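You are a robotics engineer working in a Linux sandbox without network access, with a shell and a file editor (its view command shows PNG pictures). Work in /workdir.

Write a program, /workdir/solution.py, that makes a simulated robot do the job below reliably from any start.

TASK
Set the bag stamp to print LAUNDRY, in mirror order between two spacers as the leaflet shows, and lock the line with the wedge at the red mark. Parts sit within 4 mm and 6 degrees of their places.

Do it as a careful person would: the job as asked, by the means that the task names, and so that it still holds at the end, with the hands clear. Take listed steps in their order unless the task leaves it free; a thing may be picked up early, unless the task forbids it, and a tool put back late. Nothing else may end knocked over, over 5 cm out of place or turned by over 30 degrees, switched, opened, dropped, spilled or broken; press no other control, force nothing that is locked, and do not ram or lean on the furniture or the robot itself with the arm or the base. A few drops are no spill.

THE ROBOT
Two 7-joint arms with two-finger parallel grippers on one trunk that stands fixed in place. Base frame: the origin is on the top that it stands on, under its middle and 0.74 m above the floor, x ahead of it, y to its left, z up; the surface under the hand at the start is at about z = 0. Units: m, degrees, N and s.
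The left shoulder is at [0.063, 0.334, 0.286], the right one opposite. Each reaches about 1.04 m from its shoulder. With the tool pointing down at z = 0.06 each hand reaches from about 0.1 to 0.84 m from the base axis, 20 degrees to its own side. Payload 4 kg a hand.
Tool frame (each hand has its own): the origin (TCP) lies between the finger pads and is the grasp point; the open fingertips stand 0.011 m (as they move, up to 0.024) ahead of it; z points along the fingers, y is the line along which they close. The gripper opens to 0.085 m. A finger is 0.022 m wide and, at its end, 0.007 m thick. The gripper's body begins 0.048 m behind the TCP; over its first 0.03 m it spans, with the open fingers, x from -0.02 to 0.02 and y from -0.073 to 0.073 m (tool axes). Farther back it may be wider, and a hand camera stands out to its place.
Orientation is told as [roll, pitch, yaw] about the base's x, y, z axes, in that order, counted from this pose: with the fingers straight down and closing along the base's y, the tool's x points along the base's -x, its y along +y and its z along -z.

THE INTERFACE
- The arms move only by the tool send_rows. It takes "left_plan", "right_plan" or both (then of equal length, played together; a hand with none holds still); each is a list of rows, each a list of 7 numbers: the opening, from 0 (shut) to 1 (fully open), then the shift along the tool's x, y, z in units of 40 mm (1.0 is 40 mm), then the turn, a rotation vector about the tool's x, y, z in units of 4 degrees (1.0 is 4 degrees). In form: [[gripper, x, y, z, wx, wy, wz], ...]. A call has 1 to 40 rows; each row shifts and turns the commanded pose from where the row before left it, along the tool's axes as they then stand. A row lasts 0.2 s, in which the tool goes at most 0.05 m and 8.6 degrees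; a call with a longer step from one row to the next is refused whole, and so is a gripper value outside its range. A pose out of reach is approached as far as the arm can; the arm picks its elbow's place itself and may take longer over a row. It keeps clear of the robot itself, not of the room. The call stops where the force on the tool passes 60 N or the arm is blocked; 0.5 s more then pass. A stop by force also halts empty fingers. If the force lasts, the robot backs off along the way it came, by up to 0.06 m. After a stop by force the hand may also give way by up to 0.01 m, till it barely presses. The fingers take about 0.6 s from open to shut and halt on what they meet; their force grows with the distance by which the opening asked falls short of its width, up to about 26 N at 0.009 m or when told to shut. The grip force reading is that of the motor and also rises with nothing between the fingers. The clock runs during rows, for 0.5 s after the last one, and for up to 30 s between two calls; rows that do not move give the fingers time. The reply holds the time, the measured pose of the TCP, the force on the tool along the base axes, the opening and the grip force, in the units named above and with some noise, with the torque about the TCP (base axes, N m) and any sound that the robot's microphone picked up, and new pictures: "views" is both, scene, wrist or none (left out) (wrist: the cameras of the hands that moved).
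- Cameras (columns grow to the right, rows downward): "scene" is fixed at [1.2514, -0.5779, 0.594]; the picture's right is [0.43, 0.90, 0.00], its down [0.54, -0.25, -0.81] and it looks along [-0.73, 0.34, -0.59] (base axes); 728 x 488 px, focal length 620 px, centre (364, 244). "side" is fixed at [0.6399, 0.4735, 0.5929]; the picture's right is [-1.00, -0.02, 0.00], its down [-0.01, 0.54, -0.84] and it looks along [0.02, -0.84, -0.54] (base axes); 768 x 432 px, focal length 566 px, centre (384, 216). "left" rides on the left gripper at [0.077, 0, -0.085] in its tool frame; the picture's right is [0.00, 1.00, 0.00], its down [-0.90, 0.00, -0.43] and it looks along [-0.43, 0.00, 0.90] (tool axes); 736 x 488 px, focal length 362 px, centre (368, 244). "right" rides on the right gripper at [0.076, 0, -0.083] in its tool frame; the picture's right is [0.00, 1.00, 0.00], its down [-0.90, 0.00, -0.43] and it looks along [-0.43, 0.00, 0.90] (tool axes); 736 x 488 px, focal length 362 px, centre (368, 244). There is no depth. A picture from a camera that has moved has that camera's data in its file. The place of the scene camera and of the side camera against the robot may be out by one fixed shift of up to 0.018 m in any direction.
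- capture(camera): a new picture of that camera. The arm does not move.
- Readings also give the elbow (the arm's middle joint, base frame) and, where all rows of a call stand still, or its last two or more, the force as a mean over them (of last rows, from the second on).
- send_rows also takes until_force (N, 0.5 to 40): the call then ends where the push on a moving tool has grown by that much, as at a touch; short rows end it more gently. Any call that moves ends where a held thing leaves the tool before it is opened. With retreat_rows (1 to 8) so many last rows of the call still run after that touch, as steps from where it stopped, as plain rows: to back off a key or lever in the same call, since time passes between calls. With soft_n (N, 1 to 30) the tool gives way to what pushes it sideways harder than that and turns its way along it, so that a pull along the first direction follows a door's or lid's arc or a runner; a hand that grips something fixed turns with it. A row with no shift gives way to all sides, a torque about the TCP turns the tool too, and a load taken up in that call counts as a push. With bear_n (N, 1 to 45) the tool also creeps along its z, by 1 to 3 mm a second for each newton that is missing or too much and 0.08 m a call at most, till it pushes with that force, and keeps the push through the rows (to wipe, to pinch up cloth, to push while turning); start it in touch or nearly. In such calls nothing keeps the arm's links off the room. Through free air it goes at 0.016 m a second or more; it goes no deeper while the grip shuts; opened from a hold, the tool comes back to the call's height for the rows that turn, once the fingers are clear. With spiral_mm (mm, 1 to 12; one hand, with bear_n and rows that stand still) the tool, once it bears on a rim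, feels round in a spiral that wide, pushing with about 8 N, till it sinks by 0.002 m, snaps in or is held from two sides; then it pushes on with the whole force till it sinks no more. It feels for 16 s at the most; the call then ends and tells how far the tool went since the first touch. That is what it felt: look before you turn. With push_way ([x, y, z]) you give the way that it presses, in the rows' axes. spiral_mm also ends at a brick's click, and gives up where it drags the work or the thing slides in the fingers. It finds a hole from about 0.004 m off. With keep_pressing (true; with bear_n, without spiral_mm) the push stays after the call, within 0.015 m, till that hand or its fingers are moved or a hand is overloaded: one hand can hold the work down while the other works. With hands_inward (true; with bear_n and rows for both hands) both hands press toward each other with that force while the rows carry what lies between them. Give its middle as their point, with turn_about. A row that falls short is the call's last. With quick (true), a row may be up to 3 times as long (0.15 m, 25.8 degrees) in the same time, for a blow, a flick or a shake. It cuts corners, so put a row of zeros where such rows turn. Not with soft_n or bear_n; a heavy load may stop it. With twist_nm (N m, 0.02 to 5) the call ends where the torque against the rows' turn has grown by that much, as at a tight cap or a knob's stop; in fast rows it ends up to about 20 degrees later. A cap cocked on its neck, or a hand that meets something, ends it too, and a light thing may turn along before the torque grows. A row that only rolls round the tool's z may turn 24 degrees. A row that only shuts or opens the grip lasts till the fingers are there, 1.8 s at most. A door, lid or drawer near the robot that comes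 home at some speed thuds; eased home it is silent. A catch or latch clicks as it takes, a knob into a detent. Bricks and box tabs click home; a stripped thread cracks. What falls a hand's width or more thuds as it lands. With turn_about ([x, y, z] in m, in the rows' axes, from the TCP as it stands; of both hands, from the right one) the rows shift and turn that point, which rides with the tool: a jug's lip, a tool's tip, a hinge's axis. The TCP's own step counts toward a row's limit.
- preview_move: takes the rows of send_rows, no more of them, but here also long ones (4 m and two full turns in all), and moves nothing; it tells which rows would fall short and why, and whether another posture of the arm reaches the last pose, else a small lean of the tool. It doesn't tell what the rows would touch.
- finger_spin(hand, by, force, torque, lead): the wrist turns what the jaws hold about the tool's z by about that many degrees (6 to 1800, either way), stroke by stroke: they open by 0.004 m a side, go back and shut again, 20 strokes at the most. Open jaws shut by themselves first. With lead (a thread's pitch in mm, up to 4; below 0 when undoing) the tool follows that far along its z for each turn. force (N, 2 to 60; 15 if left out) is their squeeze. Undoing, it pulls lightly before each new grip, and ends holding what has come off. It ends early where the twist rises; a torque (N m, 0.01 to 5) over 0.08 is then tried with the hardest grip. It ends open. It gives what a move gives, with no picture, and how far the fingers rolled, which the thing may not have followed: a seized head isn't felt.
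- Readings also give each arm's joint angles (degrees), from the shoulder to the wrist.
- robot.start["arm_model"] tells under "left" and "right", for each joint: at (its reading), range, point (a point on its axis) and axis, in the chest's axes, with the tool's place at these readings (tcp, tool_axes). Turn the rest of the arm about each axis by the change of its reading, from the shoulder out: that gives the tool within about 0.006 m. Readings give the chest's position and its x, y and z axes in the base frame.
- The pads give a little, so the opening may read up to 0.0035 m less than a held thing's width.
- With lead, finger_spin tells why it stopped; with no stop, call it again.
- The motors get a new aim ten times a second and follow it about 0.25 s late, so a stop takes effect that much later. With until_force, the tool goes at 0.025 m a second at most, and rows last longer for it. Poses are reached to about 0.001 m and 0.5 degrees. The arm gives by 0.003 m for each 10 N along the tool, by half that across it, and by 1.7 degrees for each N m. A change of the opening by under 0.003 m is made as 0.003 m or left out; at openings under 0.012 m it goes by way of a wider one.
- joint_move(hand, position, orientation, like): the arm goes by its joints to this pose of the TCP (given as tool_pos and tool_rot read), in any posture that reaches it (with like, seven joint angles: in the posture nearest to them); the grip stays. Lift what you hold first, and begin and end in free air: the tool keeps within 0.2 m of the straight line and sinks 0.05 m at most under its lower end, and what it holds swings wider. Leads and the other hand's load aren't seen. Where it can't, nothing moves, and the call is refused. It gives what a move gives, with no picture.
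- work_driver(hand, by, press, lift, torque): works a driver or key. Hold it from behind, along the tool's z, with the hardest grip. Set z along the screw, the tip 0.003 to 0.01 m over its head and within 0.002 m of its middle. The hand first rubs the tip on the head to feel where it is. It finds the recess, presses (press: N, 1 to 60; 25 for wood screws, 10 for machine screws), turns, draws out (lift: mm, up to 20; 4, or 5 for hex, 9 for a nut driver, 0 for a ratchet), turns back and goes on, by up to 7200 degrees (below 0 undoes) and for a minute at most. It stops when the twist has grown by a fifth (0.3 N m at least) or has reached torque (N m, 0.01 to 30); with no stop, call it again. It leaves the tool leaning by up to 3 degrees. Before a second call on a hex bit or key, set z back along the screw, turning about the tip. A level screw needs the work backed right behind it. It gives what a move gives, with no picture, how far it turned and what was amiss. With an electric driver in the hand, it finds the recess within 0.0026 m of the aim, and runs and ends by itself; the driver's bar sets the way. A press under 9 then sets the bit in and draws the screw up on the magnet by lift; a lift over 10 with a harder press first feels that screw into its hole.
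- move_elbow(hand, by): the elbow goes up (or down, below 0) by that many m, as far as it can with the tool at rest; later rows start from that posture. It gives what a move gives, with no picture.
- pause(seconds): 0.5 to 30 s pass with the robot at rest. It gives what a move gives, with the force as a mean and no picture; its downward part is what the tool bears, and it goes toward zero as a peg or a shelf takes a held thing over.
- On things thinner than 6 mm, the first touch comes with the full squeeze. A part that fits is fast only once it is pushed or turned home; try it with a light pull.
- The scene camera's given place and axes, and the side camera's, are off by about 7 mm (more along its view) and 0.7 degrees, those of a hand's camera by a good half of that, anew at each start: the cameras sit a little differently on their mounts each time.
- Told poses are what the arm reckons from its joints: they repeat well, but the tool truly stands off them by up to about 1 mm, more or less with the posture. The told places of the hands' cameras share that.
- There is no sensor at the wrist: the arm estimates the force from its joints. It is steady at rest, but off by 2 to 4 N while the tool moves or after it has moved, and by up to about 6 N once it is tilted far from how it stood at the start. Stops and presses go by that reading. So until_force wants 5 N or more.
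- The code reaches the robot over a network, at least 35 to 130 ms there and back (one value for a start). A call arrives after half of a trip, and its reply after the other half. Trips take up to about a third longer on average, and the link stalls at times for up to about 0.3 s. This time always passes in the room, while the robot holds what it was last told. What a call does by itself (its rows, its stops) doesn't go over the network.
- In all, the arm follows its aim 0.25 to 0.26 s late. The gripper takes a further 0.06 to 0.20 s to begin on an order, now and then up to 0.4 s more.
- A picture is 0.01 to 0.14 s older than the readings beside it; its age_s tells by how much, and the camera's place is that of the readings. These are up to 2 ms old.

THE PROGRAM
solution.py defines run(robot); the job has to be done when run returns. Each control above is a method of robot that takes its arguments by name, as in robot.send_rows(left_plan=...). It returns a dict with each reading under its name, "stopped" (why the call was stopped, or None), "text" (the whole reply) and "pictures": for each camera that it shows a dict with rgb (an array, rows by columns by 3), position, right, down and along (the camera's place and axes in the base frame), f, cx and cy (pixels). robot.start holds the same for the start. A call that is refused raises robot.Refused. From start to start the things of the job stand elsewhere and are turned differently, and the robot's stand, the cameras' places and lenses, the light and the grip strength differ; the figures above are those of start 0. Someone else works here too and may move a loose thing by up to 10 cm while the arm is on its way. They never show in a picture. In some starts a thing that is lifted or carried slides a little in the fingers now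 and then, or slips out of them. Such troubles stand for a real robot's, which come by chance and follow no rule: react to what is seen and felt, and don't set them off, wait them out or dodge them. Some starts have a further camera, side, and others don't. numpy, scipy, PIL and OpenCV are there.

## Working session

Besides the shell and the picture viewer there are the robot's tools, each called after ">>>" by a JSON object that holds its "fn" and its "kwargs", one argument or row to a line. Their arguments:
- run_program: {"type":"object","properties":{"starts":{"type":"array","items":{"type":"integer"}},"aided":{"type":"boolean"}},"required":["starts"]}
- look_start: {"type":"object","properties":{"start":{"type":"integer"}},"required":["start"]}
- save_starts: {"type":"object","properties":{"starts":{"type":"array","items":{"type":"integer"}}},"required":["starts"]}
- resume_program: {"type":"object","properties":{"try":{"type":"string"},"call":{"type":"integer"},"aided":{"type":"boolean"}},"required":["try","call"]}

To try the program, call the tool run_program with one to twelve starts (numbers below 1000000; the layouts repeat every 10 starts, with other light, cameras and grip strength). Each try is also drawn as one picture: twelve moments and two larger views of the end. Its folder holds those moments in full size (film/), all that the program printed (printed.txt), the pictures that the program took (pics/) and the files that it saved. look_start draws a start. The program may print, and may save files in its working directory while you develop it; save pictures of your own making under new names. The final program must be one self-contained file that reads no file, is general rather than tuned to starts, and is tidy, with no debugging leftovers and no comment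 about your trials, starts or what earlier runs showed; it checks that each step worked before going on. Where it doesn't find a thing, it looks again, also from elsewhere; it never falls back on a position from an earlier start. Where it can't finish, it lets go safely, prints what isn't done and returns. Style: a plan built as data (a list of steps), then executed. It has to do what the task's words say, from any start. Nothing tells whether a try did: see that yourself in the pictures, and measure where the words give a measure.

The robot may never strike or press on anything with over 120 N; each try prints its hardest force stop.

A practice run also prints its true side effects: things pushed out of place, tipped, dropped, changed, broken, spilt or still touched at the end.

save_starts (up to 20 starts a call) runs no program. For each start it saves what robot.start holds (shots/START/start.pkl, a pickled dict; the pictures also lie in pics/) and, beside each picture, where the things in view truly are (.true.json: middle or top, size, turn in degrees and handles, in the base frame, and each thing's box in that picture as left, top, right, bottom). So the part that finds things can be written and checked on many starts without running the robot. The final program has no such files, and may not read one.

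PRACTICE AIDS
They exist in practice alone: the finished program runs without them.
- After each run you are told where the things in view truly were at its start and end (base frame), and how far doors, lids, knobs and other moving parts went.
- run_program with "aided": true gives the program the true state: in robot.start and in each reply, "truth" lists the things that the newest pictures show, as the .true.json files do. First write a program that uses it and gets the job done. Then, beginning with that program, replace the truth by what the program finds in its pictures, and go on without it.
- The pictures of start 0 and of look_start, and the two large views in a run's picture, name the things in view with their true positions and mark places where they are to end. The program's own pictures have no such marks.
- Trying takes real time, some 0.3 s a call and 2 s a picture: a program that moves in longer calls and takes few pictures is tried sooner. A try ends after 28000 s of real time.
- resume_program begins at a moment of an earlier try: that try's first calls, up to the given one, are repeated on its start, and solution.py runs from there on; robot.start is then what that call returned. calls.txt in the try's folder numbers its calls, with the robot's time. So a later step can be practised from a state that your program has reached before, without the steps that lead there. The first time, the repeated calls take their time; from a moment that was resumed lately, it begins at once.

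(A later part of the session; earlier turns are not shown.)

```bash
cd /workdir && cat src/30_find.py
```

```text
# ---------------------------------------------------------------- finding things

TABLE_TINT, POCKET_SHADE = 0.06, 75.0
TINTS = {**dict.fromkeys(STROKES, (0.15, 0.55)),
         "spacer": (0.04, 0.3), "wedge": (0.35, 2.0), "chase": (0.25, 2.0)}
CONVINCING, BEYOND_DOUBT = 0.55, 0.8
GLYPH_CELL, GLYPH_RADIUS = 1.5, 20
CHANCE = np.random.default_rng(0)


def edge_support(thing, views, others=(), tolerance=1.2):
    """The share of the thing's visible edge samples that the pictures bear out."""
    offsets = np.concatenate([view.edge_errors(thing, others, 2)[-1] for view in views])
    return float(np.sum(np.abs(offsets) < tolerance) / max(len(offsets), 16))


def face_support(thing, views, others=()):
    """How well they bear out the letter on its face, if it has one."""
    likeness = [view.likeness(thing, others) if thing.kind in STROKES else 1.0 for view in views]
    return float(np.mean([value for value in likeness if value is not None] or [0.7]))


def shape_support(thing, views, others=()):
    return edge_support(thing, views, others) * face_support(thing, views, others)


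def borne_out(thing, views, others):
    return min(edge_support(thing, views, others), face_support(thing, views, others)) > CONVINCING


def evidence(thing, views, others=()):
    """The same, counting also that it has its colour and does not stand inside another thing."""
    spots, (low, high), near = thing.coloured_spots, TINTS[thing.kind], thing.neighbours(others)
    tints = np.concatenate([view.read(view.tint, spots)[0][view.shows(spots, near)] for view in views])
    if not len(tints) or any(other.distance(thing.middle) < 3 for other in near):
        return 0.0
    return shape_support(thing, views, others) * float(np.mean((tints > low) & (tints < high)))


def glyph_templates():
    """Every letter's face at every tenth degree: names, masks and patterns."""
    grid = level_grid((0, 0), GLYPH_RADIUS, GLYPH_CELL).reshape(-1, 2)
    names = [(letter, yaw) for letter in STROKES for yaw in range(0, 360, 10)]
    masks, patterns = np.zeros((2, len(names), len(grid)), np.float32)
    for mask, pattern, (letter, yaw) in zip(masks, patterns, names):
        xy = grid @ turn(yaw * Z)[:2, :2]
        face = on_face(letter, xy)
        bare = bare_wood(letter, xy[face])
        mask[face], pattern[face] = 1, unit(bare - bare.mean())
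    return names, masks, patterns


GLYPHS = glyph_templates()


def peaks(scores, separation, least, most):
    """Rows and columns of the highest local maxima."""
    high = (scores == ndimage.maximum_filter(scores, 2 * int(separation) + 1)) & (scores > least)
    return [tuple(cell) for cell in np.argwhere(high)[np.argsort(-scores[high])[:most]]]


def find_letters(view, centre, radius, level=0.0):
    """The upright letter blocks that one picture shows."""
    names, masks, patterns = GLYPHS
    grid = level_grid(centre, radius + GLYPH_RADIUS, GLYPH_CELL)
    points = at_level(grid, level + BODY + RELIEF / 2)
    tint, shown = view.read(view.tint, points)
    wood = view.read(view.image, points)[0][..., 0]

    def share(mask, size):
        return ndimage.uniform_filter(mask.astype(np.float32), int(size / GLYPH_CELL) | 1)

    likely = (share(tint > 0.2, 20) > 0.5) & (share(tint > TABLE_TINT, 18) > 0.95)
    likely &= (share(tint < 0.55, 20) > 0.9) & (share(shown, 24) > 0.97)
    likely &= share(shown & (tint < TABLE_TINT), 90) > 0.15
    width = int(np.sqrt(masks.shape[1]))
    windows = np.lib.stride_tricks.sliding_window_view(np.pad(wood, width // 2), (width, width))
    patches = windows[likely].reshape(-1, width ** 2)
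    variance = patches ** 2 @ masks.T - (patches @ masks.T) ** 2 / masks.sum(1)
    scores = patches @ patterns.T / np.sqrt(np.maximum(variance, 0) + 1e4)
    best, numbers = np.zeros(wood.shape), np.cumsum(likely).reshape(wood.shape) - 1
    best[likely] = scores.max(1)
    found = []
    for cell in peaks(best, 10 / GLYPH_CELL, 0.6, 16):
        nearby = likely & (apart(grid, grid[cell]) < 4)
        local = scores[numbers[nearby]]
        guesses = {}
        for k in np.argsort(-local.max(0))[:12]:
            letter, yaw = names[k]
            pose = standing(*grid[nearby][local[:, k].argmax()], yaw, level)
            guesses.setdefault(letter, Thing(letter, pose))
        fitted = [refine(guess, [view], reaches=(3, 2, 2)) for guess in guesses.values()]
        found.append(max(fitted, key=lambda letter: evidence(letter, [view])))
    return [letter for letter in found if evidence(letter, [view]) > CONVINCING]


def edge_field(colours):
    """The direction of the colours' slope, as a doubled angle, fading where there is no edge."""
    slope = cv2.Sobel(colours, -1, 1, 0) + 1j * cv2.Sobel(colours, -1, 0, 1)
    field = (slope ** 2).sum(-1) / ((np.abs(slope) ** 2).sum(-1) + 1500)
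    return np.dstack([field.real, field.imag]).astype(np.float32)


def edge_directions(views, grid, level):
    """The edge field on a level; only what lies at that level agrees between views."""
    total, count = 0.0, 0.0
    for view in views:
        colours, shown = view.read(view.image, at_level(grid, level))
        total += shown[..., None] * edge_field(cv2.GaussianBlur(colours, (0, 0), 0.7))
        count += shown[..., None]
    return (total / np.maximum(count, min(len(views), 2))).astype(np.float32)


def outline_guesses(model, views, centre, radius):
    """Places and headings at which the outline of the model's top fits the pictures."""
    points = apply(model.pose, model.shape.points) - model.middle * [1, 1, 0]
    tangents = model.shape.tangents @ model.pose[:3, :3].T
    top = (points[:, 2] > points[:, 2].max() - 1.5) & (np.abs(tangents[:, 2]) < 0.1)
    spots, along = points[top, :2] @ [1, 1j], tangents[top, :2] @ [1, 1j]
    extent = np.abs(spots).max()
    cell = max(1.25, extent / 55)
    grid = level_grid(centre, radius, cell)
    half = int(extent / cell) + 2
    field = edge_directions(views, grid, points[top, 2].mean())
    field = np.pad(field, ((half, half), (half, half), (0, 0)))
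    best, best_yaw = np.zeros((2, *grid.shape[:2]), np.float32)
    for yaw in np.arange(0, 180, np.degrees(2 * cell / extent)):
        rotation = np.exp(1j * np.radians(yaw))
        where, across = np.round(spots * rotation / cell) + half * (1 + 1j), -(along * rotation) ** 2
        template = np.zeros((2 * half + 1, 2 * half + 1, 2), np.float32)
        np.add.at(template, (where.imag.astype(int), where.real.astype(int)),
                  np.c_[across.real, across.imag] / len(spots))
        scores = cv2.matchTemplate(field, template, cv2.TM_CCORR)
        best_yaw[scores > best] = yaw
        best = np.maximum(best, scores)
    centred = shift(*-model.middle[:2]) @ model.pose
    half_turns = (0,) if model.kind == "spacer" else (0, 180)
    return [Thing(model.kind, standing(*grid[peak], best_yaw[peak] + half_turn) @ centred)
            for peak in peaks(best, 3, 0.15, 4 + int(radius / 20)) for half_turn in half_turns]


def free_fit(part, views, others):
    return refine(part, views, others, ANYHOW, reaches=(8, 6, 4, 3, 2))


def best_fits(guesses, views, others, fit=refine):
    """The guesses refined, each with its evidence, the best first."""
    scored = [(evidence(fit(guess, views, others), views, others), guess) for guess in guesses]
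    return sorted(scored, key=lambda pair: -pair[0])


def merge_letters(camera, views):
    """Find the letters in every view and set the camera's mount so that the views agree."""
    seen = [(view, letter) for view in views for letter in find_letters(view, view.tool[:2, 3], 400)]
    letters, marks = [], []
    for kind in STROKES:
        group = [(view, letter) for view, letter in seen if letter.kind == kind]
        if group:
            surest = max(group, key=lambda pair: evidence(pair[1], [pair[0]]))[1]
            letters.append(Thing(kind, surest.pose))
            marks += [(view, letters[-1], view.project(apply(letter.pose, BODY * Z)))
                      for view, letter in group if apart(letter.middle, surest.middle) < 40]
    for scale in (20, 5, 2, 1) if marks else ():
        sightings = []
        for view, letter, pixel in marks:
            top = apply(letter.pose, BODY * Z)
            sightings.append((view, letter, np.array([top, top]), np.eye(2), pixel - view.project(top)))
        adjust(camera, letters, sightings, scale)
    return letters


def colour_match(kind, view, others):
    """How far each pixel has the colour of that kind; less so where a known part shows."""
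    low, high = TINTS[kind]
    match = np.clip(np.minimum(view.tint - low, high - view.tint) / 0.15, 0, 1)
    if kind == "spacer":
        match = (match > 0) * np.clip(view.image.mean(2) / 200, 0, 1)
    parts = [other for other in others if other.kind != "chase"]
    return (match * (1 - 0.6 * view.silhouettes(parts)) * view.unblocked).astype(np.float32)


def blobs(views, matches, others, grid, allowed):
    """Points over the grid at which the pictures agree on a patch of the size of a part."""
    space, scores = np.array([at_level(grid, z) for z in range(6, 60, 5)]), 0.0
    for view, match in zip(views, matches):
        per_mm = view.focal / np.linalg.norm(view.pose[:3, 3] - [*grid.mean((0, 1)), 20])
        patch, around = (cv2.GaussianBlur(match, (0, 0), size * per_mm) for size in (6, 18))
        scores += np.array([view.read(patch - around, layer)[0] for layer in space])
    for other in others:
        scores *= other.distance(space) > 3
    return [space[scores.argmax(0)[cell]][cell]
            for cell in peaks(allowed * scores.max(0) / len(views), 5, 0.06, 8)]


def tumbled_guesses(kind, views, matches, blob):
    """Let random poses near the blob compete to lay their edges on those in the pictures."""
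    size, count, heirs = Thing(kind, UPRIGHT).size, 6000, 15
    rows = np.array(box_edges(np.outer([-0.5, 0.5], size), CHANGES, step=LENGTH))
    spots, along = rows[:, :3] * (1 - 0.4 * np.abs(rows[:, 3:6])), rows[:, 3:6]
    fields = [cv2.GaussianBlur(edge_field(view.image) * cv2.dilate(match, None)[..., None], (0, 0), 1.5)
              for view, match in zip(views, matches)]
    middles, turns = blob + CHANCE.normal(size=(count, 3)) * [3, 3, 6], Rotation.random(count, CHANCE)
    for spread in (1, 0.8, 0.6, 0.4, 0.3, 0.2):
        axes, scores = turns.as_matrix().transpose(0, 2, 1), 0.0
        points = middles[:, None] + spots @ axes
        for view, match, field in zip(views, matches, fields):
            pixels = view.project(points)
            direction = unit(view.project(points + along @ axes) - pixels) @ [1, 1j]
            scores -= (view.sample(field, pixels) @ [1, 1j] * direction.conj() ** 2).real.mean(1)
            scores += 0.3 * view.read(match, middles[:, None] + 0.8 * spots @ axes)[0].mean(1)
        parents = np.argsort(-scores)[:count // heirs]
        best = [frame(middles[k], axes[k].T) @ shift(z=-size[2] / 2) for k in parents[:6]]
        parents, nudges = parents.repeat(heirs), spread * CHANCE.normal(size=(2, count, 3))
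        middles = middles[parents] + 2.5 * nudges[0]
        turns = turns[parents] * Rotation.from_rotvec(9 * nudges[1], degrees=True)
    return [Thing(kind, pose) for pose in best]


def every_way_up(part):
    """The part with its sides exchanged in all ways, as one is easily taken for another."""
    return [part.turned(turn(yaw * Z) @ attitude) for attitude in ATTITUDES for yaw in range(0, 360, 90)]


def nearest_attitude(pose):
    return min(ATTITUDES, key=lambda attitude: tilt(pose @ inv(attitude)))


def settled(part, views, others):
    """The part laid exactly flat, if it lies on the table."""
    attitude = nearest_attitude(part.pose)
    rest = part.pose @ inv(attitude)
    flat = laid_down(part.kind, turn(heading(rest) * Z) @ attitude, part.middle)
    if tilt(rest) > 6 or abs(flat.middle[2] - part.middle[2]) > 2.5:
        return part
    return refine(flat, views, others)


def right_way_up(wedge, views, others):
    """The wedge tapers so little that it takes a fine measure to tell its head from its foot."""
    flipped = settled(free_fit(wedge.turned(UPSIDE_DOWN), views, others), views, others)
    gain = edge_support(flipped, views, others, 0.5) - edge_support(wedge, views, others, 0.5)
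    return flipped if gain > 0.04 else wedge


def slid_fit(part, view, others):
    """The held part's pose, allowing that it slid and turned between the pads."""
    pivot, fits = frame(part.middle, view.tool[:3, :3]), []
    for x, z, pitch in itertools.product((0, -4, 4), (0, 4, 8), (0, -15, 15)):
        guess = Thing(part.kind, pivot @ shift(x, 0, z) @ turn(pitch * Y) @ inv(pivot) @ part.pose)
        fits.append(refine(guess, [view], others, SLID, view.tool, (6, 4, 3, 2, 2)))

    def merit(fit):
        slip = between(part.pose, fit.pose)
        return (shape_support(fit, [view], others)
                - np.linalg.norm(slip[:3]) / 150 - np.linalg.norm(slip[3:]) / 300)

    return max(fits, key=merit)


class Site:
    """How high the surroundings may be at each place, as far as the pictures could see past them."""

    CELL, UNSEEN = 2.5, 275.0
    LEVELS = (240, 210, 180, 150, 125, 100, 80, 65, 50, 40, 30, 22, 15, 8, 0)

    def __init__(self, views, things, centre, radius):
        self.grid = level_grid(centre, radius, self.CELL)
        self.heights = np.full(self.grid.shape[:2], self.UNSEEN)
        sights = [np.dstack([view.tint < TABLE_TINT, view.silhouettes(things)]).astype(np.float32)
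                  for view in views]
        for level in self.LEVELS:
            table, known, strange = np.zeros((3, *self.heights.shape), bool)
            for view, sight in zip(views, sights):
                values, shown = view.read(sight, at_level(self.grid, level))
                table |= shown & (values[..., 0] > 0.5)
                known |= shown & (values[..., 1] > 0.5)
                strange |= shown & (values < 0.5).all(-1)
            self.heights[table | (known & ~strange)] = level
        self.heights = ndimage.median_filter(self.heights, 3)
        self.small = np.where(self.heights < 70, self.heights, 0)
        self.likely = np.minimum(self.heights, 25 + 2.2 * self.CELL * ndimage.distance_transform_edt(self.heights))

    def cells(self, points):
        cells = np.round((np.asarray(points)[..., :2] - self.grid[0, 0]) / self.CELL).astype(int)
        cells = np.clip(cells, 0, len(self.grid) - 1)
        return cells[..., 1], cells[..., 0]

    def on_table(self, points):
        return self.heights[self.cells(points)] <= 80

    def intrusion(self, points, heights):
        """How deep the points reach below those heights."""
        return float(np.max(heights[self.cells(points)] - points[:, 2], initial=0))

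    def risk(self, points):
        """A cost for reaching into small things that were seen, and a lesser one for unseen space."""
        return (10 * min(self.intrusion(points, self.small), 10)
                + 0.2 * min(self.intrusion(points, self.likely), 150))

    def room(self, things):
        """For each place, the distance to the nearest thing or edge of the table."""
        room = ndimage.distance_transform_edt(self.heights == 0) * self.CELL
        for thing in things:
            room = np.minimum(room, thing.distance(at_level(self.grid, 5.0)))
        return room
```

```bash
cd /workdir && cat src/35_stock.py src/40_arm.py src/50_plan.py
```

```text
# ---------------------------------------------------------------- what is where

def slot(index):
    """Where that part of the line belongs, in the chase's frame."""
    start = -POCKET_X + sum(WIDTH[kind] for kind in LINE[:index])
    room = POCKET_X - start if LINE[index] == "wedge" else WIDTH[LINE[index]]
    return shift(start + room / 2, 0, FLOOR)


def quarter_turns_from_upright(kind, pose):
    angle = tilt(pose)
    return (min(angle, 180 - angle) if kind == "spacer" else angle) / 90


def sits_like(model, views, others):
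    """Whether the pictures show a part in the pocket within a few mm and degrees of the model."""
    top = np.concatenate([view.read(view.image, model.coloured_spots)[0] for view in views])
    if model.kind == "spacer" and np.median(top) < POCKET_SHADE:
        return False
    for start in (0, 2):
        part = Thing(model.kind, model.pose @ shift(start))
        refine(part, views, others, IN_POCKET, model.pose)
        close = (np.abs(between(model.pose, part.pose)) < [3, 2, 2.5, 4, 4, 4]).all()
        if close and borne_out(part, views, others):
            return True
    return False


class Stock:
    """The chase, the parts set in it, the loose parts and the one in the hand."""

    def __init__(self):
        self.chase, self.site, self.held = None, None, None
        self.loose, self.set_count = [], 0

    @property
    def line(self):
        return [Thing(LINE[index], self.chase.pose @ slot(index)) for index in range(self.set_count)]

    @property
    def fixtures(self):
        return [self.chase, *self.line] if self.chase else []

    @property
    def things(self):
        return self.fixtures + self.loose

    @property
    def missing(self):
        known = [thing.kind for thing in self.loose + [self.held, self.chase] if thing]
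        return list((Counter(["chase", *LINE[self.set_count:]]) - Counter(known)).elements())

    @property
    def unseen_letters(self):
        known = [part.kind for part in self.loose + [self.held] if part] + LINE[:self.set_count]
        return set(STROKES) - set(known)

    def on_chase(self, part):
        x, y, _ = apply(inv(self.chase.pose), part.middle)
        return abs(x) < POCKET_X + 15 and abs(y) < POCKET_Y + 20

    def confirm(self, thing, views, spread=ON_TABLE, reaches=(3, 7)):
        """Fit the thing anew where it is believed to be; tell whether it is there."""
        others = [other for other in self.things + [self.held] if other and other is not thing]
        axes = turn(heading(thing.pose) * Z)
        if np.ptp(np.sort(thing.corners[:, 2])[:4]) > 0.1:
            spread = ANYHOW / 5
        fits = [refine(Thing(thing.kind, thing.pose), views, others, spread, axes,
                       [*range(reach, 2, -2), 2, 2]) for reach in reaches]
        best = max(fits, key=lambda fit: edge_support(fit, views, others))
        there = borne_out(best, views, others)
        if there:
            thing.pose = best.pose
        return there

    def sight_along_chase(self, view):
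        """Confirm the chase from close by; such a look tells its place well only across the line."""
        before = self.chase.pose
        there = self.confirm(self.chase, [view], WELL_KNOWN, (5,))
        along = between(before, self.chase.pose)[0]
        self.chase.pose = self.chase.pose @ shift(-along)
        return there and abs(along) < 3

    def take(self, views, centre, radius):
        """Check the things believed to be hereabouts, and search for those that are missing."""
        def gone(thing):
            in_sight = any(view.shows(thing.corners).mean() > 0.7 for view in views)
            return in_sight and apart(thing.middle, centre) < radius and not self.confirm(thing, views)

        self.loose = [part for part in self.loose if not gone(part)]
        for level, view in itertools.product((0, FLOOR), views):
            for letter in find_letters(view, centre, radius, level) if self.unseen_letters else ():
                if letter.kind in self.unseen_letters and self.confirm(letter, views):
                    self.loose.append(letter)
        if self.chase and gone(self.chase):
            self.chase = None
        if not self.chase:
            self.chase = self.search("chase", views, centre, radius)
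        for kind in self.missing if self.chase else ():
            part = self.search(kind, views, centre, radius)
            if part:
                self.loose.append(part)

    def search(self, kind, views, centre, radius):
        """The thing standing upright on the table, else lying anyhow on it or on other things."""
        others = self.things
        guesses = outline_guesses(Thing(kind, UPRIGHT), views, centre, radius)
        fits = best_fits([guess for guess in guesses if self.plausible(guess, views)], views, others)
        if kind != "chase" and not (fits and fits[0][0] > BEYOND_DOUBT):
            fits += self.tumbled_fits(kind, views, level_grid(centre, radius, 3))
        support, thing = max(fits, key=lambda pair: pair[0], default=(0, None))
        if support <= CONVINCING:
            return None
        thing = settled(thing, views, others)
        return right_way_up(thing, views, others) if kind == "wedge" else thing

    def tumbled_fits(self, kind, views, grid):
        others, fits = self.things, []
        matches = [colour_match(kind, view, others) for view in views]
        for blob in blobs(views, matches, others, grid, self.site.on_table(grid)):
            guesses = tumbled_guesses(kind, views, matches, blob)
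            for attitude, level in itertools.product((UPRIGHT, *ON_A_SIDE[::2]), (0, FLOOR)):
                guesses += outline_guesses(laid_down(kind, attitude, level=level), views, blob, 12)[:2]
            rough = [free_fit(guess, views, others) for guess in guesses]
            ways = every_way_up(max(rough, key=lambda part: edge_support(part, views, others)))
            fits += [(support, part) for support, part in best_fits(ways, views, others, free_fit)
                     if self.plausible(part, views)]
            if any(support > BEYOND_DOUBT for support, _ in fits):
                break
        return fits

    def plausible(self, guess, views):
        """Seen whole, over the table, borne by something, and not inside another thing."""
        if guess.kind == "chase":
            return True
        points = apply(guess.pose, guess.shape.points)
        gap = min(points[:, 2].min(), *(thing.distance(points).min() for thing in self.things))
        borne = gap < 3 or self.site.intrusion(points, self.site.small) > 0
        whole = sum(view.shows(guess.corners).all() for view in views) >= min(2, len(views))
        return whole and self.site.on_table(guess.middle) and borne and gap > -4

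    def shows_bare_table(self, view, place):
        spots = level_grid(place, 26, 2)
        spots = at_level(spots[apart(spots, place) < 26], 0.0)
        tints = view.read(view.tint, spots)[0][view.shows(spots, [*self.things, self.held])]
        return np.sum(tints > TABLE_TINT) <= 0.12 * len(tints)

    def count_seated(self, views, count):
        """How many of the first count parts the pictures show in their places, without a gap."""
        line = [Thing(LINE[index], self.chase.pose @ slot(index)) for index in range(count)]
        for index, model in enumerate(line):
            others = [self.chase, *line[:index], *line[index + 1:]]
            showing = [view for view in views if view.shows(model.coloured_spots, others).all()]
            if not (sits_like(model, showing, others) if showing else index < count - 1):
                return index
        return count


# ---------------------------------------------------------------- the arm

def tool_pose(position, yaw):
    """Fingers down, the hand camera looking toward yaw."""
    return shift(*position) @ turn(yaw * Z) @ POINTING_DOWN


def lean_and_yaw(tool):
    """The tool's turn as a yaw with the fingers down, followed by a lean about a level axis."""
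    lean = tilt(tool @ POINTING_DOWN) * unit(np.cross(-Z, tool[:3, 2]))
    return lean, heading(turn(-lean) @ tool)


class Arm:
    """One hand, moved along straight lines; it keeps track of the pose last commanded."""

    def __init__(self, robot, side):
        self.robot, self.side = robot, side
        model = robot.start["arm_model"][side]
        self.roll_sign = -np.sign(np.dot(model["axis"][-1], model["tool_axes"][2]))
        self.read(robot.start)
        self.camera = Camera(inv(self.pose) @ told_camera(robot.start["pictures"][side]))
        self.aim, self.asked = self.pose, FULL_OPENING
        joints = 1000 * (np.array(model["point"]) + robot.start["chest position"])
        self.shoulder = np.array([*joints[0, :2], joints[1, 2]])
        self.upper_arm, self.forearm, self.hand = np.linalg.norm(
            np.diff([self.shoulder, joints[3], joints[5], self.position], axis=0), axis=1)

    def read(self, reply):
        rotation = Rotation.from_euler("xyz", reply[f"{self.side}_tool_rot"], degrees=True)
        position = 1000 * np.array(reply[f"{self.side}_tool_pos"])
        self.pose = frame(position, rotation.as_matrix()) @ POINTING_DOWN
        self.opening = 1000 * reply[f"{self.side}_grip_width"]
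        self.roll = self.roll_sign * reply[f"{self.side}_joint angles"][-1]
        self.elbow_height = 1000 * reply[f"{self.side}_elbow"][2]

    @property
    def position(self):
        return self.pose[:3, 3]

    def holds(self, width):
        return abs(self.opening - width) < 3.5

    def bearing(self, place):
        x, y = np.asarray(place)[:2] - self.shoulder[:2]
        return np.degrees(np.arctan2(y, x))

    def elbow_and_wrist(self, tool):
        """Where they are for this tool pose, with the elbow at its highest."""
        wrist = apply(tool, -self.hand * Z)
        length, outward = np.linalg.norm(wrist - self.shoulder), unit(wrist - self.shoulder)
        along = (self.upper_arm ** 2 + length ** 2 - self.forearm ** 2) / (2 * length)
        above = np.sqrt(max(self.upper_arm ** 2 - along ** 2, 0))
        return self.shoulder + along * outward + above * unit(Z - outward[2] * outward), wrist

    def underside(self, tool):
        """Points under the arm's links, with room for the elbow to sag."""
        elbow, wrist = self.elbow_and_wrist(tool)
        return np.linspace([(self.shoulder + elbow) / 2, wrist], elbow, 5).reshape(-1, 3) - 110 * Z

    def posture(self, tool):
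        """With the elbow up: the length to spare, and the wrist's swivel, bend and roll."""
        elbow, wrist = self.elbow_and_wrist(tool)
        forearm, level = unit(wrist - elbow), unit(np.cross(Z, wrist - self.shoulder))
        axes = np.array([np.cross(level, forearm), level, forearm]) @ tool[:3, :3]
        spare = self.upper_arm + self.forearm - np.linalg.norm(wrist - self.shoulder)
        swivel, roll = np.degrees(np.arctan2([axes[1, 2], axes[2, 1]], [axes[0, 2], axes[2, 0]]))
        return spare, swivel, tilt(axes), roll

    def strain(self, tool):
        """Zero where the arm is at ease, growing toward its limits, infinite beyond them."""
        spare, swivel, bend, roll = self.posture(tool)
        margins = np.array([(spare - 25) / 30, (470 - spare) / 20, (110 - abs(swivel)) / 30,
                            (bend - 6) / 14, (108 - bend) / 12, (158 - abs(roll)) / 25])
        return np.inf if margins.min() < 0 else float(10 * np.sum(np.maximum(1 - margins, 0) ** 2))

    def way(self, start, goal, roll):
        """Poses from start to goal, turning whichever way keeps the wrist's roll in its range."""
        (lean, yaw), (last_lean, last_yaw) = lean_and_yaw(start), lean_and_yaw(goal)

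        def poses(swing):
            angle = max(abs(swing), 2 * np.linalg.norm(last_lean - lean))
            count = int(max(angle / 20, apart(start[:3, 3], goal[:3, 3]) / 120, 1))
            return [shift(*(1 - t) * start[:3, 3] + t * goal[:3, 3])
                    @ turn((1 - t) * lean + t * last_lean) @ tool_pose((0, 0, 0), yaw + t * swing)
                    for t in np.linspace(0, 1, count + 1)]

        def winding(way):
            rolls = np.unwrap([roll] + [self.posture(tool)[3] for tool in way], period=360)
            return np.abs(rolls[1:]).max()

        swing = wrap(last_yaw - yaw)
        short, long = poses(swing), poses(swing - np.copysign(360, swing))
        return (short if winding(short) <= max(170, winding(long)) else long)[1:]

    def row(self, step=np.zeros(6)):
        return [self.asked / FULL_OPENING, *(step[:3] / 40).tolist(), *(step[3:] / 4).tolist()]

    def send(self, rows, **options):
        """Play the rows; tell whether they were stopped."""
        for first in range(0, len(rows), 40):
            plan = {f"{self.side}_plan": rows[first:first + 40]}
            reply = self.robot.send_rows(**plan, **options)
            self.read(reply)
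            if reply["stopped"]:
                return True
        return False

    def has_reached(self, goal):
        return bool((np.abs(between(goal, self.pose)) < [4, 4, 4, 2, 2, 2]).all())

    def reckon(self, goal, stopped=False):
        """The tool scatters about the commanded pose, so one reading counts only in part."""
        trust = 0.4 if self.has_reached(goal) and not stopped else 1.0
        self.aim = goal @ twist(trust * between(goal, self.pose))

    def follow(self, poses, pace=40.0, **options):
        """Go through the poses at pace mm a row; tell whether the arm was stopped."""
        rows = []
        for here, goal in zip([self.aim, *poses], poses):
            step = between(here, goal)
            distance, angle = np.linalg.norm(step[:3]), np.linalg.norm(step[3:])
            count = int(np.ceil(max(distance / pace, angle / 8.0, 1)))
            way = [here @ twist(step * k / count) for k in range(count + 1)]
            rows += [self.row(between(a, b)) for a, b in zip(way, way[1:])]
        stopped = self.send(rows, **options)
        self.reckon(poses[-1], stopped)
        return stopped

    def travel(self, goal, pace=40.0):
        """Through free air, in stretches short enough to keep the elbow up."""
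        way = self.way(self.aim, goal, self.roll)
        for stretch in np.array_split(way, (len(way) + 4) // 5):
            if self.follow(list(stretch), pace):
                raise Trouble("the hand was stopped on its way, or lost what it held")
            self.raise_elbow()
        if not self.has_reached(goal):
            raise Trouble("the hand did not get to where it was sent")

    def raise_elbow(self):
        """The elbow sinks as the hand turns to and fro, and would come down on the leaflet."""
        highest = self.elbow_and_wrist(self.pose)[0][2]
        sag = highest - self.elbow_height
        if sag > max(10, 0.12 * (highest - self.shoulder[2])):
            self.read(self.robot.move_elbow(hand=self.side, by=0.9 * sag / 1000))

    def feel(self, *poses, pace=3.0, force=6.0):
        """Go gently through the poses, stopping at a touch; tell by how much it fell short."""
        self.follow(poses, pace, until_force=force)
        return np.linalg.norm(poses[-1][:3, 3] - self.position)

    def rise(self, height, pace=15.0):
        self.follow([shift(z=height) @ self.aim], pace)

    def grip(self, opening):
        self.asked = float(np.clip(opening, 0, FULL_OPENING))
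        self.send([self.row()])

    def look(self):
        self.send([self.row()])
        picture = self.robot.capture(camera=self.side)["pictures"][self.side]
        view = View(picture, self.camera, self.opening)
        self.pose = view.tool
        self.reckon(self.aim)
        return view


# ---------------------------------------------------------------- choosing grips and places

HOVER = 43.0                       # how far above a grip the hand looks
CARRY = 57.0                       # clear of the line, even for a part that slides in the fingers
PLAY = 7.0                         # how much wider than the part the fingers open
DETOUR = 45.0                      # the cost of setting a part down and gripping it anew


@dataclass
class Move:
    """A grip (the tool in the part's frame) and where to set the part; no goal means its slot."""
    cost: float
    pose: np.ndarray = None
    grip: np.ndarray = None
    width: float = LENGTH
    goal: np.ndarray = None


def cheapest(moves):
    return min(moves, key=lambda move: move.cost, default=Move(np.inf))


def pad_overlap(part, grip, width):
    """The area of the part's side under a pad, and how far that lies from the side's middle."""
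    across = np.abs(grip[:3, 1]).argmax()
    spots = np.insert(level_grid((0, 0), 0.45, 0.09).reshape(-1, 2), across, 0, axis=1) * part.size
    x, _, z = apply(inv(grip), spots + part.size[2] / 2 * Z).T
    under = (np.abs(x) < FINGER_WIDTH / 2) & (z < tip_length(width))
    off_middle = np.linalg.norm(spots[under].mean(0)) if under.any() else np.inf
    return under.mean() * part.size.prod() / width, off_middle


class Planner:
    def __init__(self, arm, stock):
        self.arm, self.stock = arm, stock
        self.failed, self.taken = [], []       # grips that did not work, places found occupied

    def cost(self, tool, width, part=None):
        """How awkward it is to have the opened hand there, and to come down to there."""
        strain = self.arm.strain(tool) + self.arm.strain(shift(z=HOVER) @ tool)
        if not np.isfinite(strain):
            return np.inf
        points = apply(tool, hand_points(width + PLAY))
        low = points[points[:, 2] < 60]
        near = [thing for thing in self.stock.things
                if thing is not part and thing.distance(tool[:3, 3]) < 170]
        gap = min([low[:, 2].min(initial=9)] + [thing.distance(low).min(initial=9) for thing in near])
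        if gap < 0.5:
            return np.inf
        repeats = sum(np.abs(between(tool, failed)).max() < 5 for failed in self.failed)
        site = self.stock.site
        risk = site.risk(points) + 10 * site.intrusion(self.arm.underside(tool), site.likely)
        return strain + 5 * max(3 - gap, 0) ** 2 + risk + DETOUR * repeats

    def next_move(self, part, to_seat):
        """Straight to its slot where that can be done, else to a free place on the table."""
        direct = self.seating(part) if to_seat else Move(np.inf)
        return direct if direct.cost < DETOUR else cheapest([direct, self.shifting(part)])

    def seating(self, part):
        """Fingers on the part's ends, above the rim and clear of the part before it in the line."""
        if quarter_turns_from_upright(part.kind, part.pose) > 0.1:
            return Move(np.inf)
        upright = part.pose if tilt(part.pose) < 90 else part.turned(UPSIDE_DOWN).pose
        aside = max(0, (FINGER_WIDTH - WIDTH[part.kind]) / 2 + 1.5)
        over = shift(aside, 0, RIM - FLOOR + 2 + tip_length(LENGTH))
        target = self.stock.chase.pose @ slot(self.stock.set_count)
        moves = []
        for yaw in (0, 180):
            grip = over @ turn(yaw * Z) @ POINTING_DOWN
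            hand = apply(target @ grip, hand_points(LENGTH + PLAY))
            arrival = (self.arm.strain(target @ grip) + self.arm.strain(shift(z=HOVER) @ target @ grip)
                       + self.stock.site.risk(hand))
            for half_turn in (0, 180) if part.kind in SAME_TURNED_ROUND else (0,):
                pose = upright @ turn(half_turn * Z)
                swing = abs(self.arm.posture(pose @ grip)[3] - self.arm.posture(target @ grip)[3])
                moves.append(Move(self.cost(pose @ grip, LENGTH, part) + arrival + swing / 100, pose, grip))
        return cheapest(moves)

    def shifting(self, part):
        """The best way to bring the part to a free place, as near upright as one grip allows."""
        options = []
        for axes, width in self.approaches(part):
            for attitude in ATTITUDES:
                then = attitude @ axes
                if abs(then[2, 1]) < 0.05 and tilt(then @ POINTING_DOWN) < 56:
                    laid = laid_down(part.kind, attitude).pose
                    move = cheapest(self.grips(part, axes, width, laid))
                    move.cost += DETOUR * (1 + 4 * quarter_turns_from_upright(part.kind, attitude))
                    options.append(move)
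        best, spots = Move(np.inf), self.free_spots(part)
        for move in sorted(options, key=lambda option: option.cost):
            if move.cost < best.cost:
                best = cheapest([best, self.staging(part, move, spots)])
        return best

    def approaches(self, part):
        """Turns of the tool, in the part's frame, with the fingers closing along a level axis."""
        for axis, width in zip(np.eye(3), part.size):
            if abs(part.pose[2, :3] @ axis) < 0.5:
                down = unit(-part.pose[2, :3] + (part.pose[2, :3] @ axis) * axis)
                for across, lean in itertools.product((axis, -axis), range(-50, 51, 10)):
                    axes = np.c_[np.cross(across, down), across, down]
                    yield frame(rotation=axes) @ turn(lean * Y), float(width)

    def grips(self, part, axes, width, laid):
        """Grips with the tool turned so, that also keep the hand off the table when the part is laid."""
        middle = shift(z=part.size[2] / 2) @ axes
        if not np.isfinite(self.arm.strain(part.pose @ middle @ shift(z=-tip_length(width)))):
            return
        for aside in (0, 3, -3, 6, -6):
            for depth in range(8, -13, -2):
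                grip = middle @ shift(aside, 0, depth - tip_length(width))
                area, off_middle = pad_overlap(part, grip, width)
                if area < 45:
                    break
                if apply(laid @ grip, hand_points(width))[:, 2].min() > 2.5:
                    cost = self.cost(part.pose @ grip, width, part)
                    if np.isfinite(cost):
                        leaning = sum(tilt(pose @ grip @ POINTING_DOWN) ** 2 for pose in (part.pose, laid))
                        yield Move(cost + 1500 / area + off_middle + leaning / 300, part.pose, grip, width, laid)
                        break

    def free_spots(self, part):
        """A few roomy places, well apart, where the arm works at ease."""
        site = self.stock.site
        room = site.room([thing for thing in self.stock.things if thing is not part])
        for place in self.taken:
            room = np.minimum(room, apart(site.grid, place) - 40)
        reach = apart(site.grid, self.arm.shoulder)
        detour = apart(site.grid, part.middle) + apart(site.grid, self.stock.chase.middle)
        merit = np.minimum(room, 70) - detour / 25 - np.abs(reach - 540) / 20
        merit = np.where((room > 30) & (reach > 380) & (reach < 660), 200 + merit, 0)
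        return [site.grid[cell] for cell in peaks(merit, 25 / site.CELL, 1, 6)]

    def staging(self, part, move, spots):
        """Complete a move that tells how the part is to lie: where, and turned which way."""
        start, moves = shift(z=HOVER) @ move.pose @ move.grip, []
        roll = self.arm.posture(start)[3]
        tumbled = tilt(move.pose) > 10
        yaws = np.arange(0, 360, 30) + CHANCE.uniform(0, 30) if tumbled else (45, 135, 225, 315)
        for rank, spot in enumerate(spots):
            for yaw in yaws:
                goal = standing(*spot, self.arm.bearing(spot) + yaw) @ move.goal
                cost = move.cost + 2 * rank + self.cost(goal @ move.grip, move.width, part)
                if np.isfinite(cost):
                    cost += min(self.prospect(part, goal), 3 * DETOUR)
                    way = self.arm.way(start, shift(z=HOVER) @ goal @ move.grip, roll)
                    cost += min(max(map(self.arm.strain, way)), 100) + len(way) / 2
                    moves.append(Move(cost, move.pose, move.grip, move.width, goal))
        return cheapest(moves)

    def prospect(self, part, goal):
        """If the part is to lie on its side: the cost of then gripping it aslant to set it up."""
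        if abs(tilt(goal) - 90) > 1:
            return 0.0
        slant, across = unit(-Z - goal[:3, 2]), np.cross(Z, goal[:3, 2])
        place = [*Thing(part.kind, goal).middle[:2], 30]
        tools = [frame(place, np.c_[np.cross(way, slant), way, slant]) for way in (across, -across)]
        return min(self.cost(tool, LENGTH, part) for tool in tools)

    def resting_place(self, part, grip, width):
        """Where to lay the held part, on the side that is nearest to being its bottom."""
        move = Move(0, part.pose, grip, width, laid_down(part.kind, nearest_attitude(part.pose)).pose)
        return self.staging(part, move, self.free_spots(part)).goal

    def vantage(self, place, yaw, aside, heights):
        """The lowest safe tool pose from which the camera sees the place, looking toward yaw."""
        outward = turn(self.arm.bearing(place) * Z)
        for height, lean in itertools.product(heights, (0, 15, 30, 45)):
            tool = (shift(*place[:2]) @ outward @ turn(-lean * Y) @ inv(outward)
                    @ turn(yaw * Z) @ tool_pose((-aside, 0, height), 0))
            hand = apply(tool, hand_points(FULL_OPENING))
            if np.isfinite(self.arm.strain(tool)) and hand[:, 2].min() > 55:
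                if self.stock.site.risk(hand) < 1:
                    return tool
        return None
```

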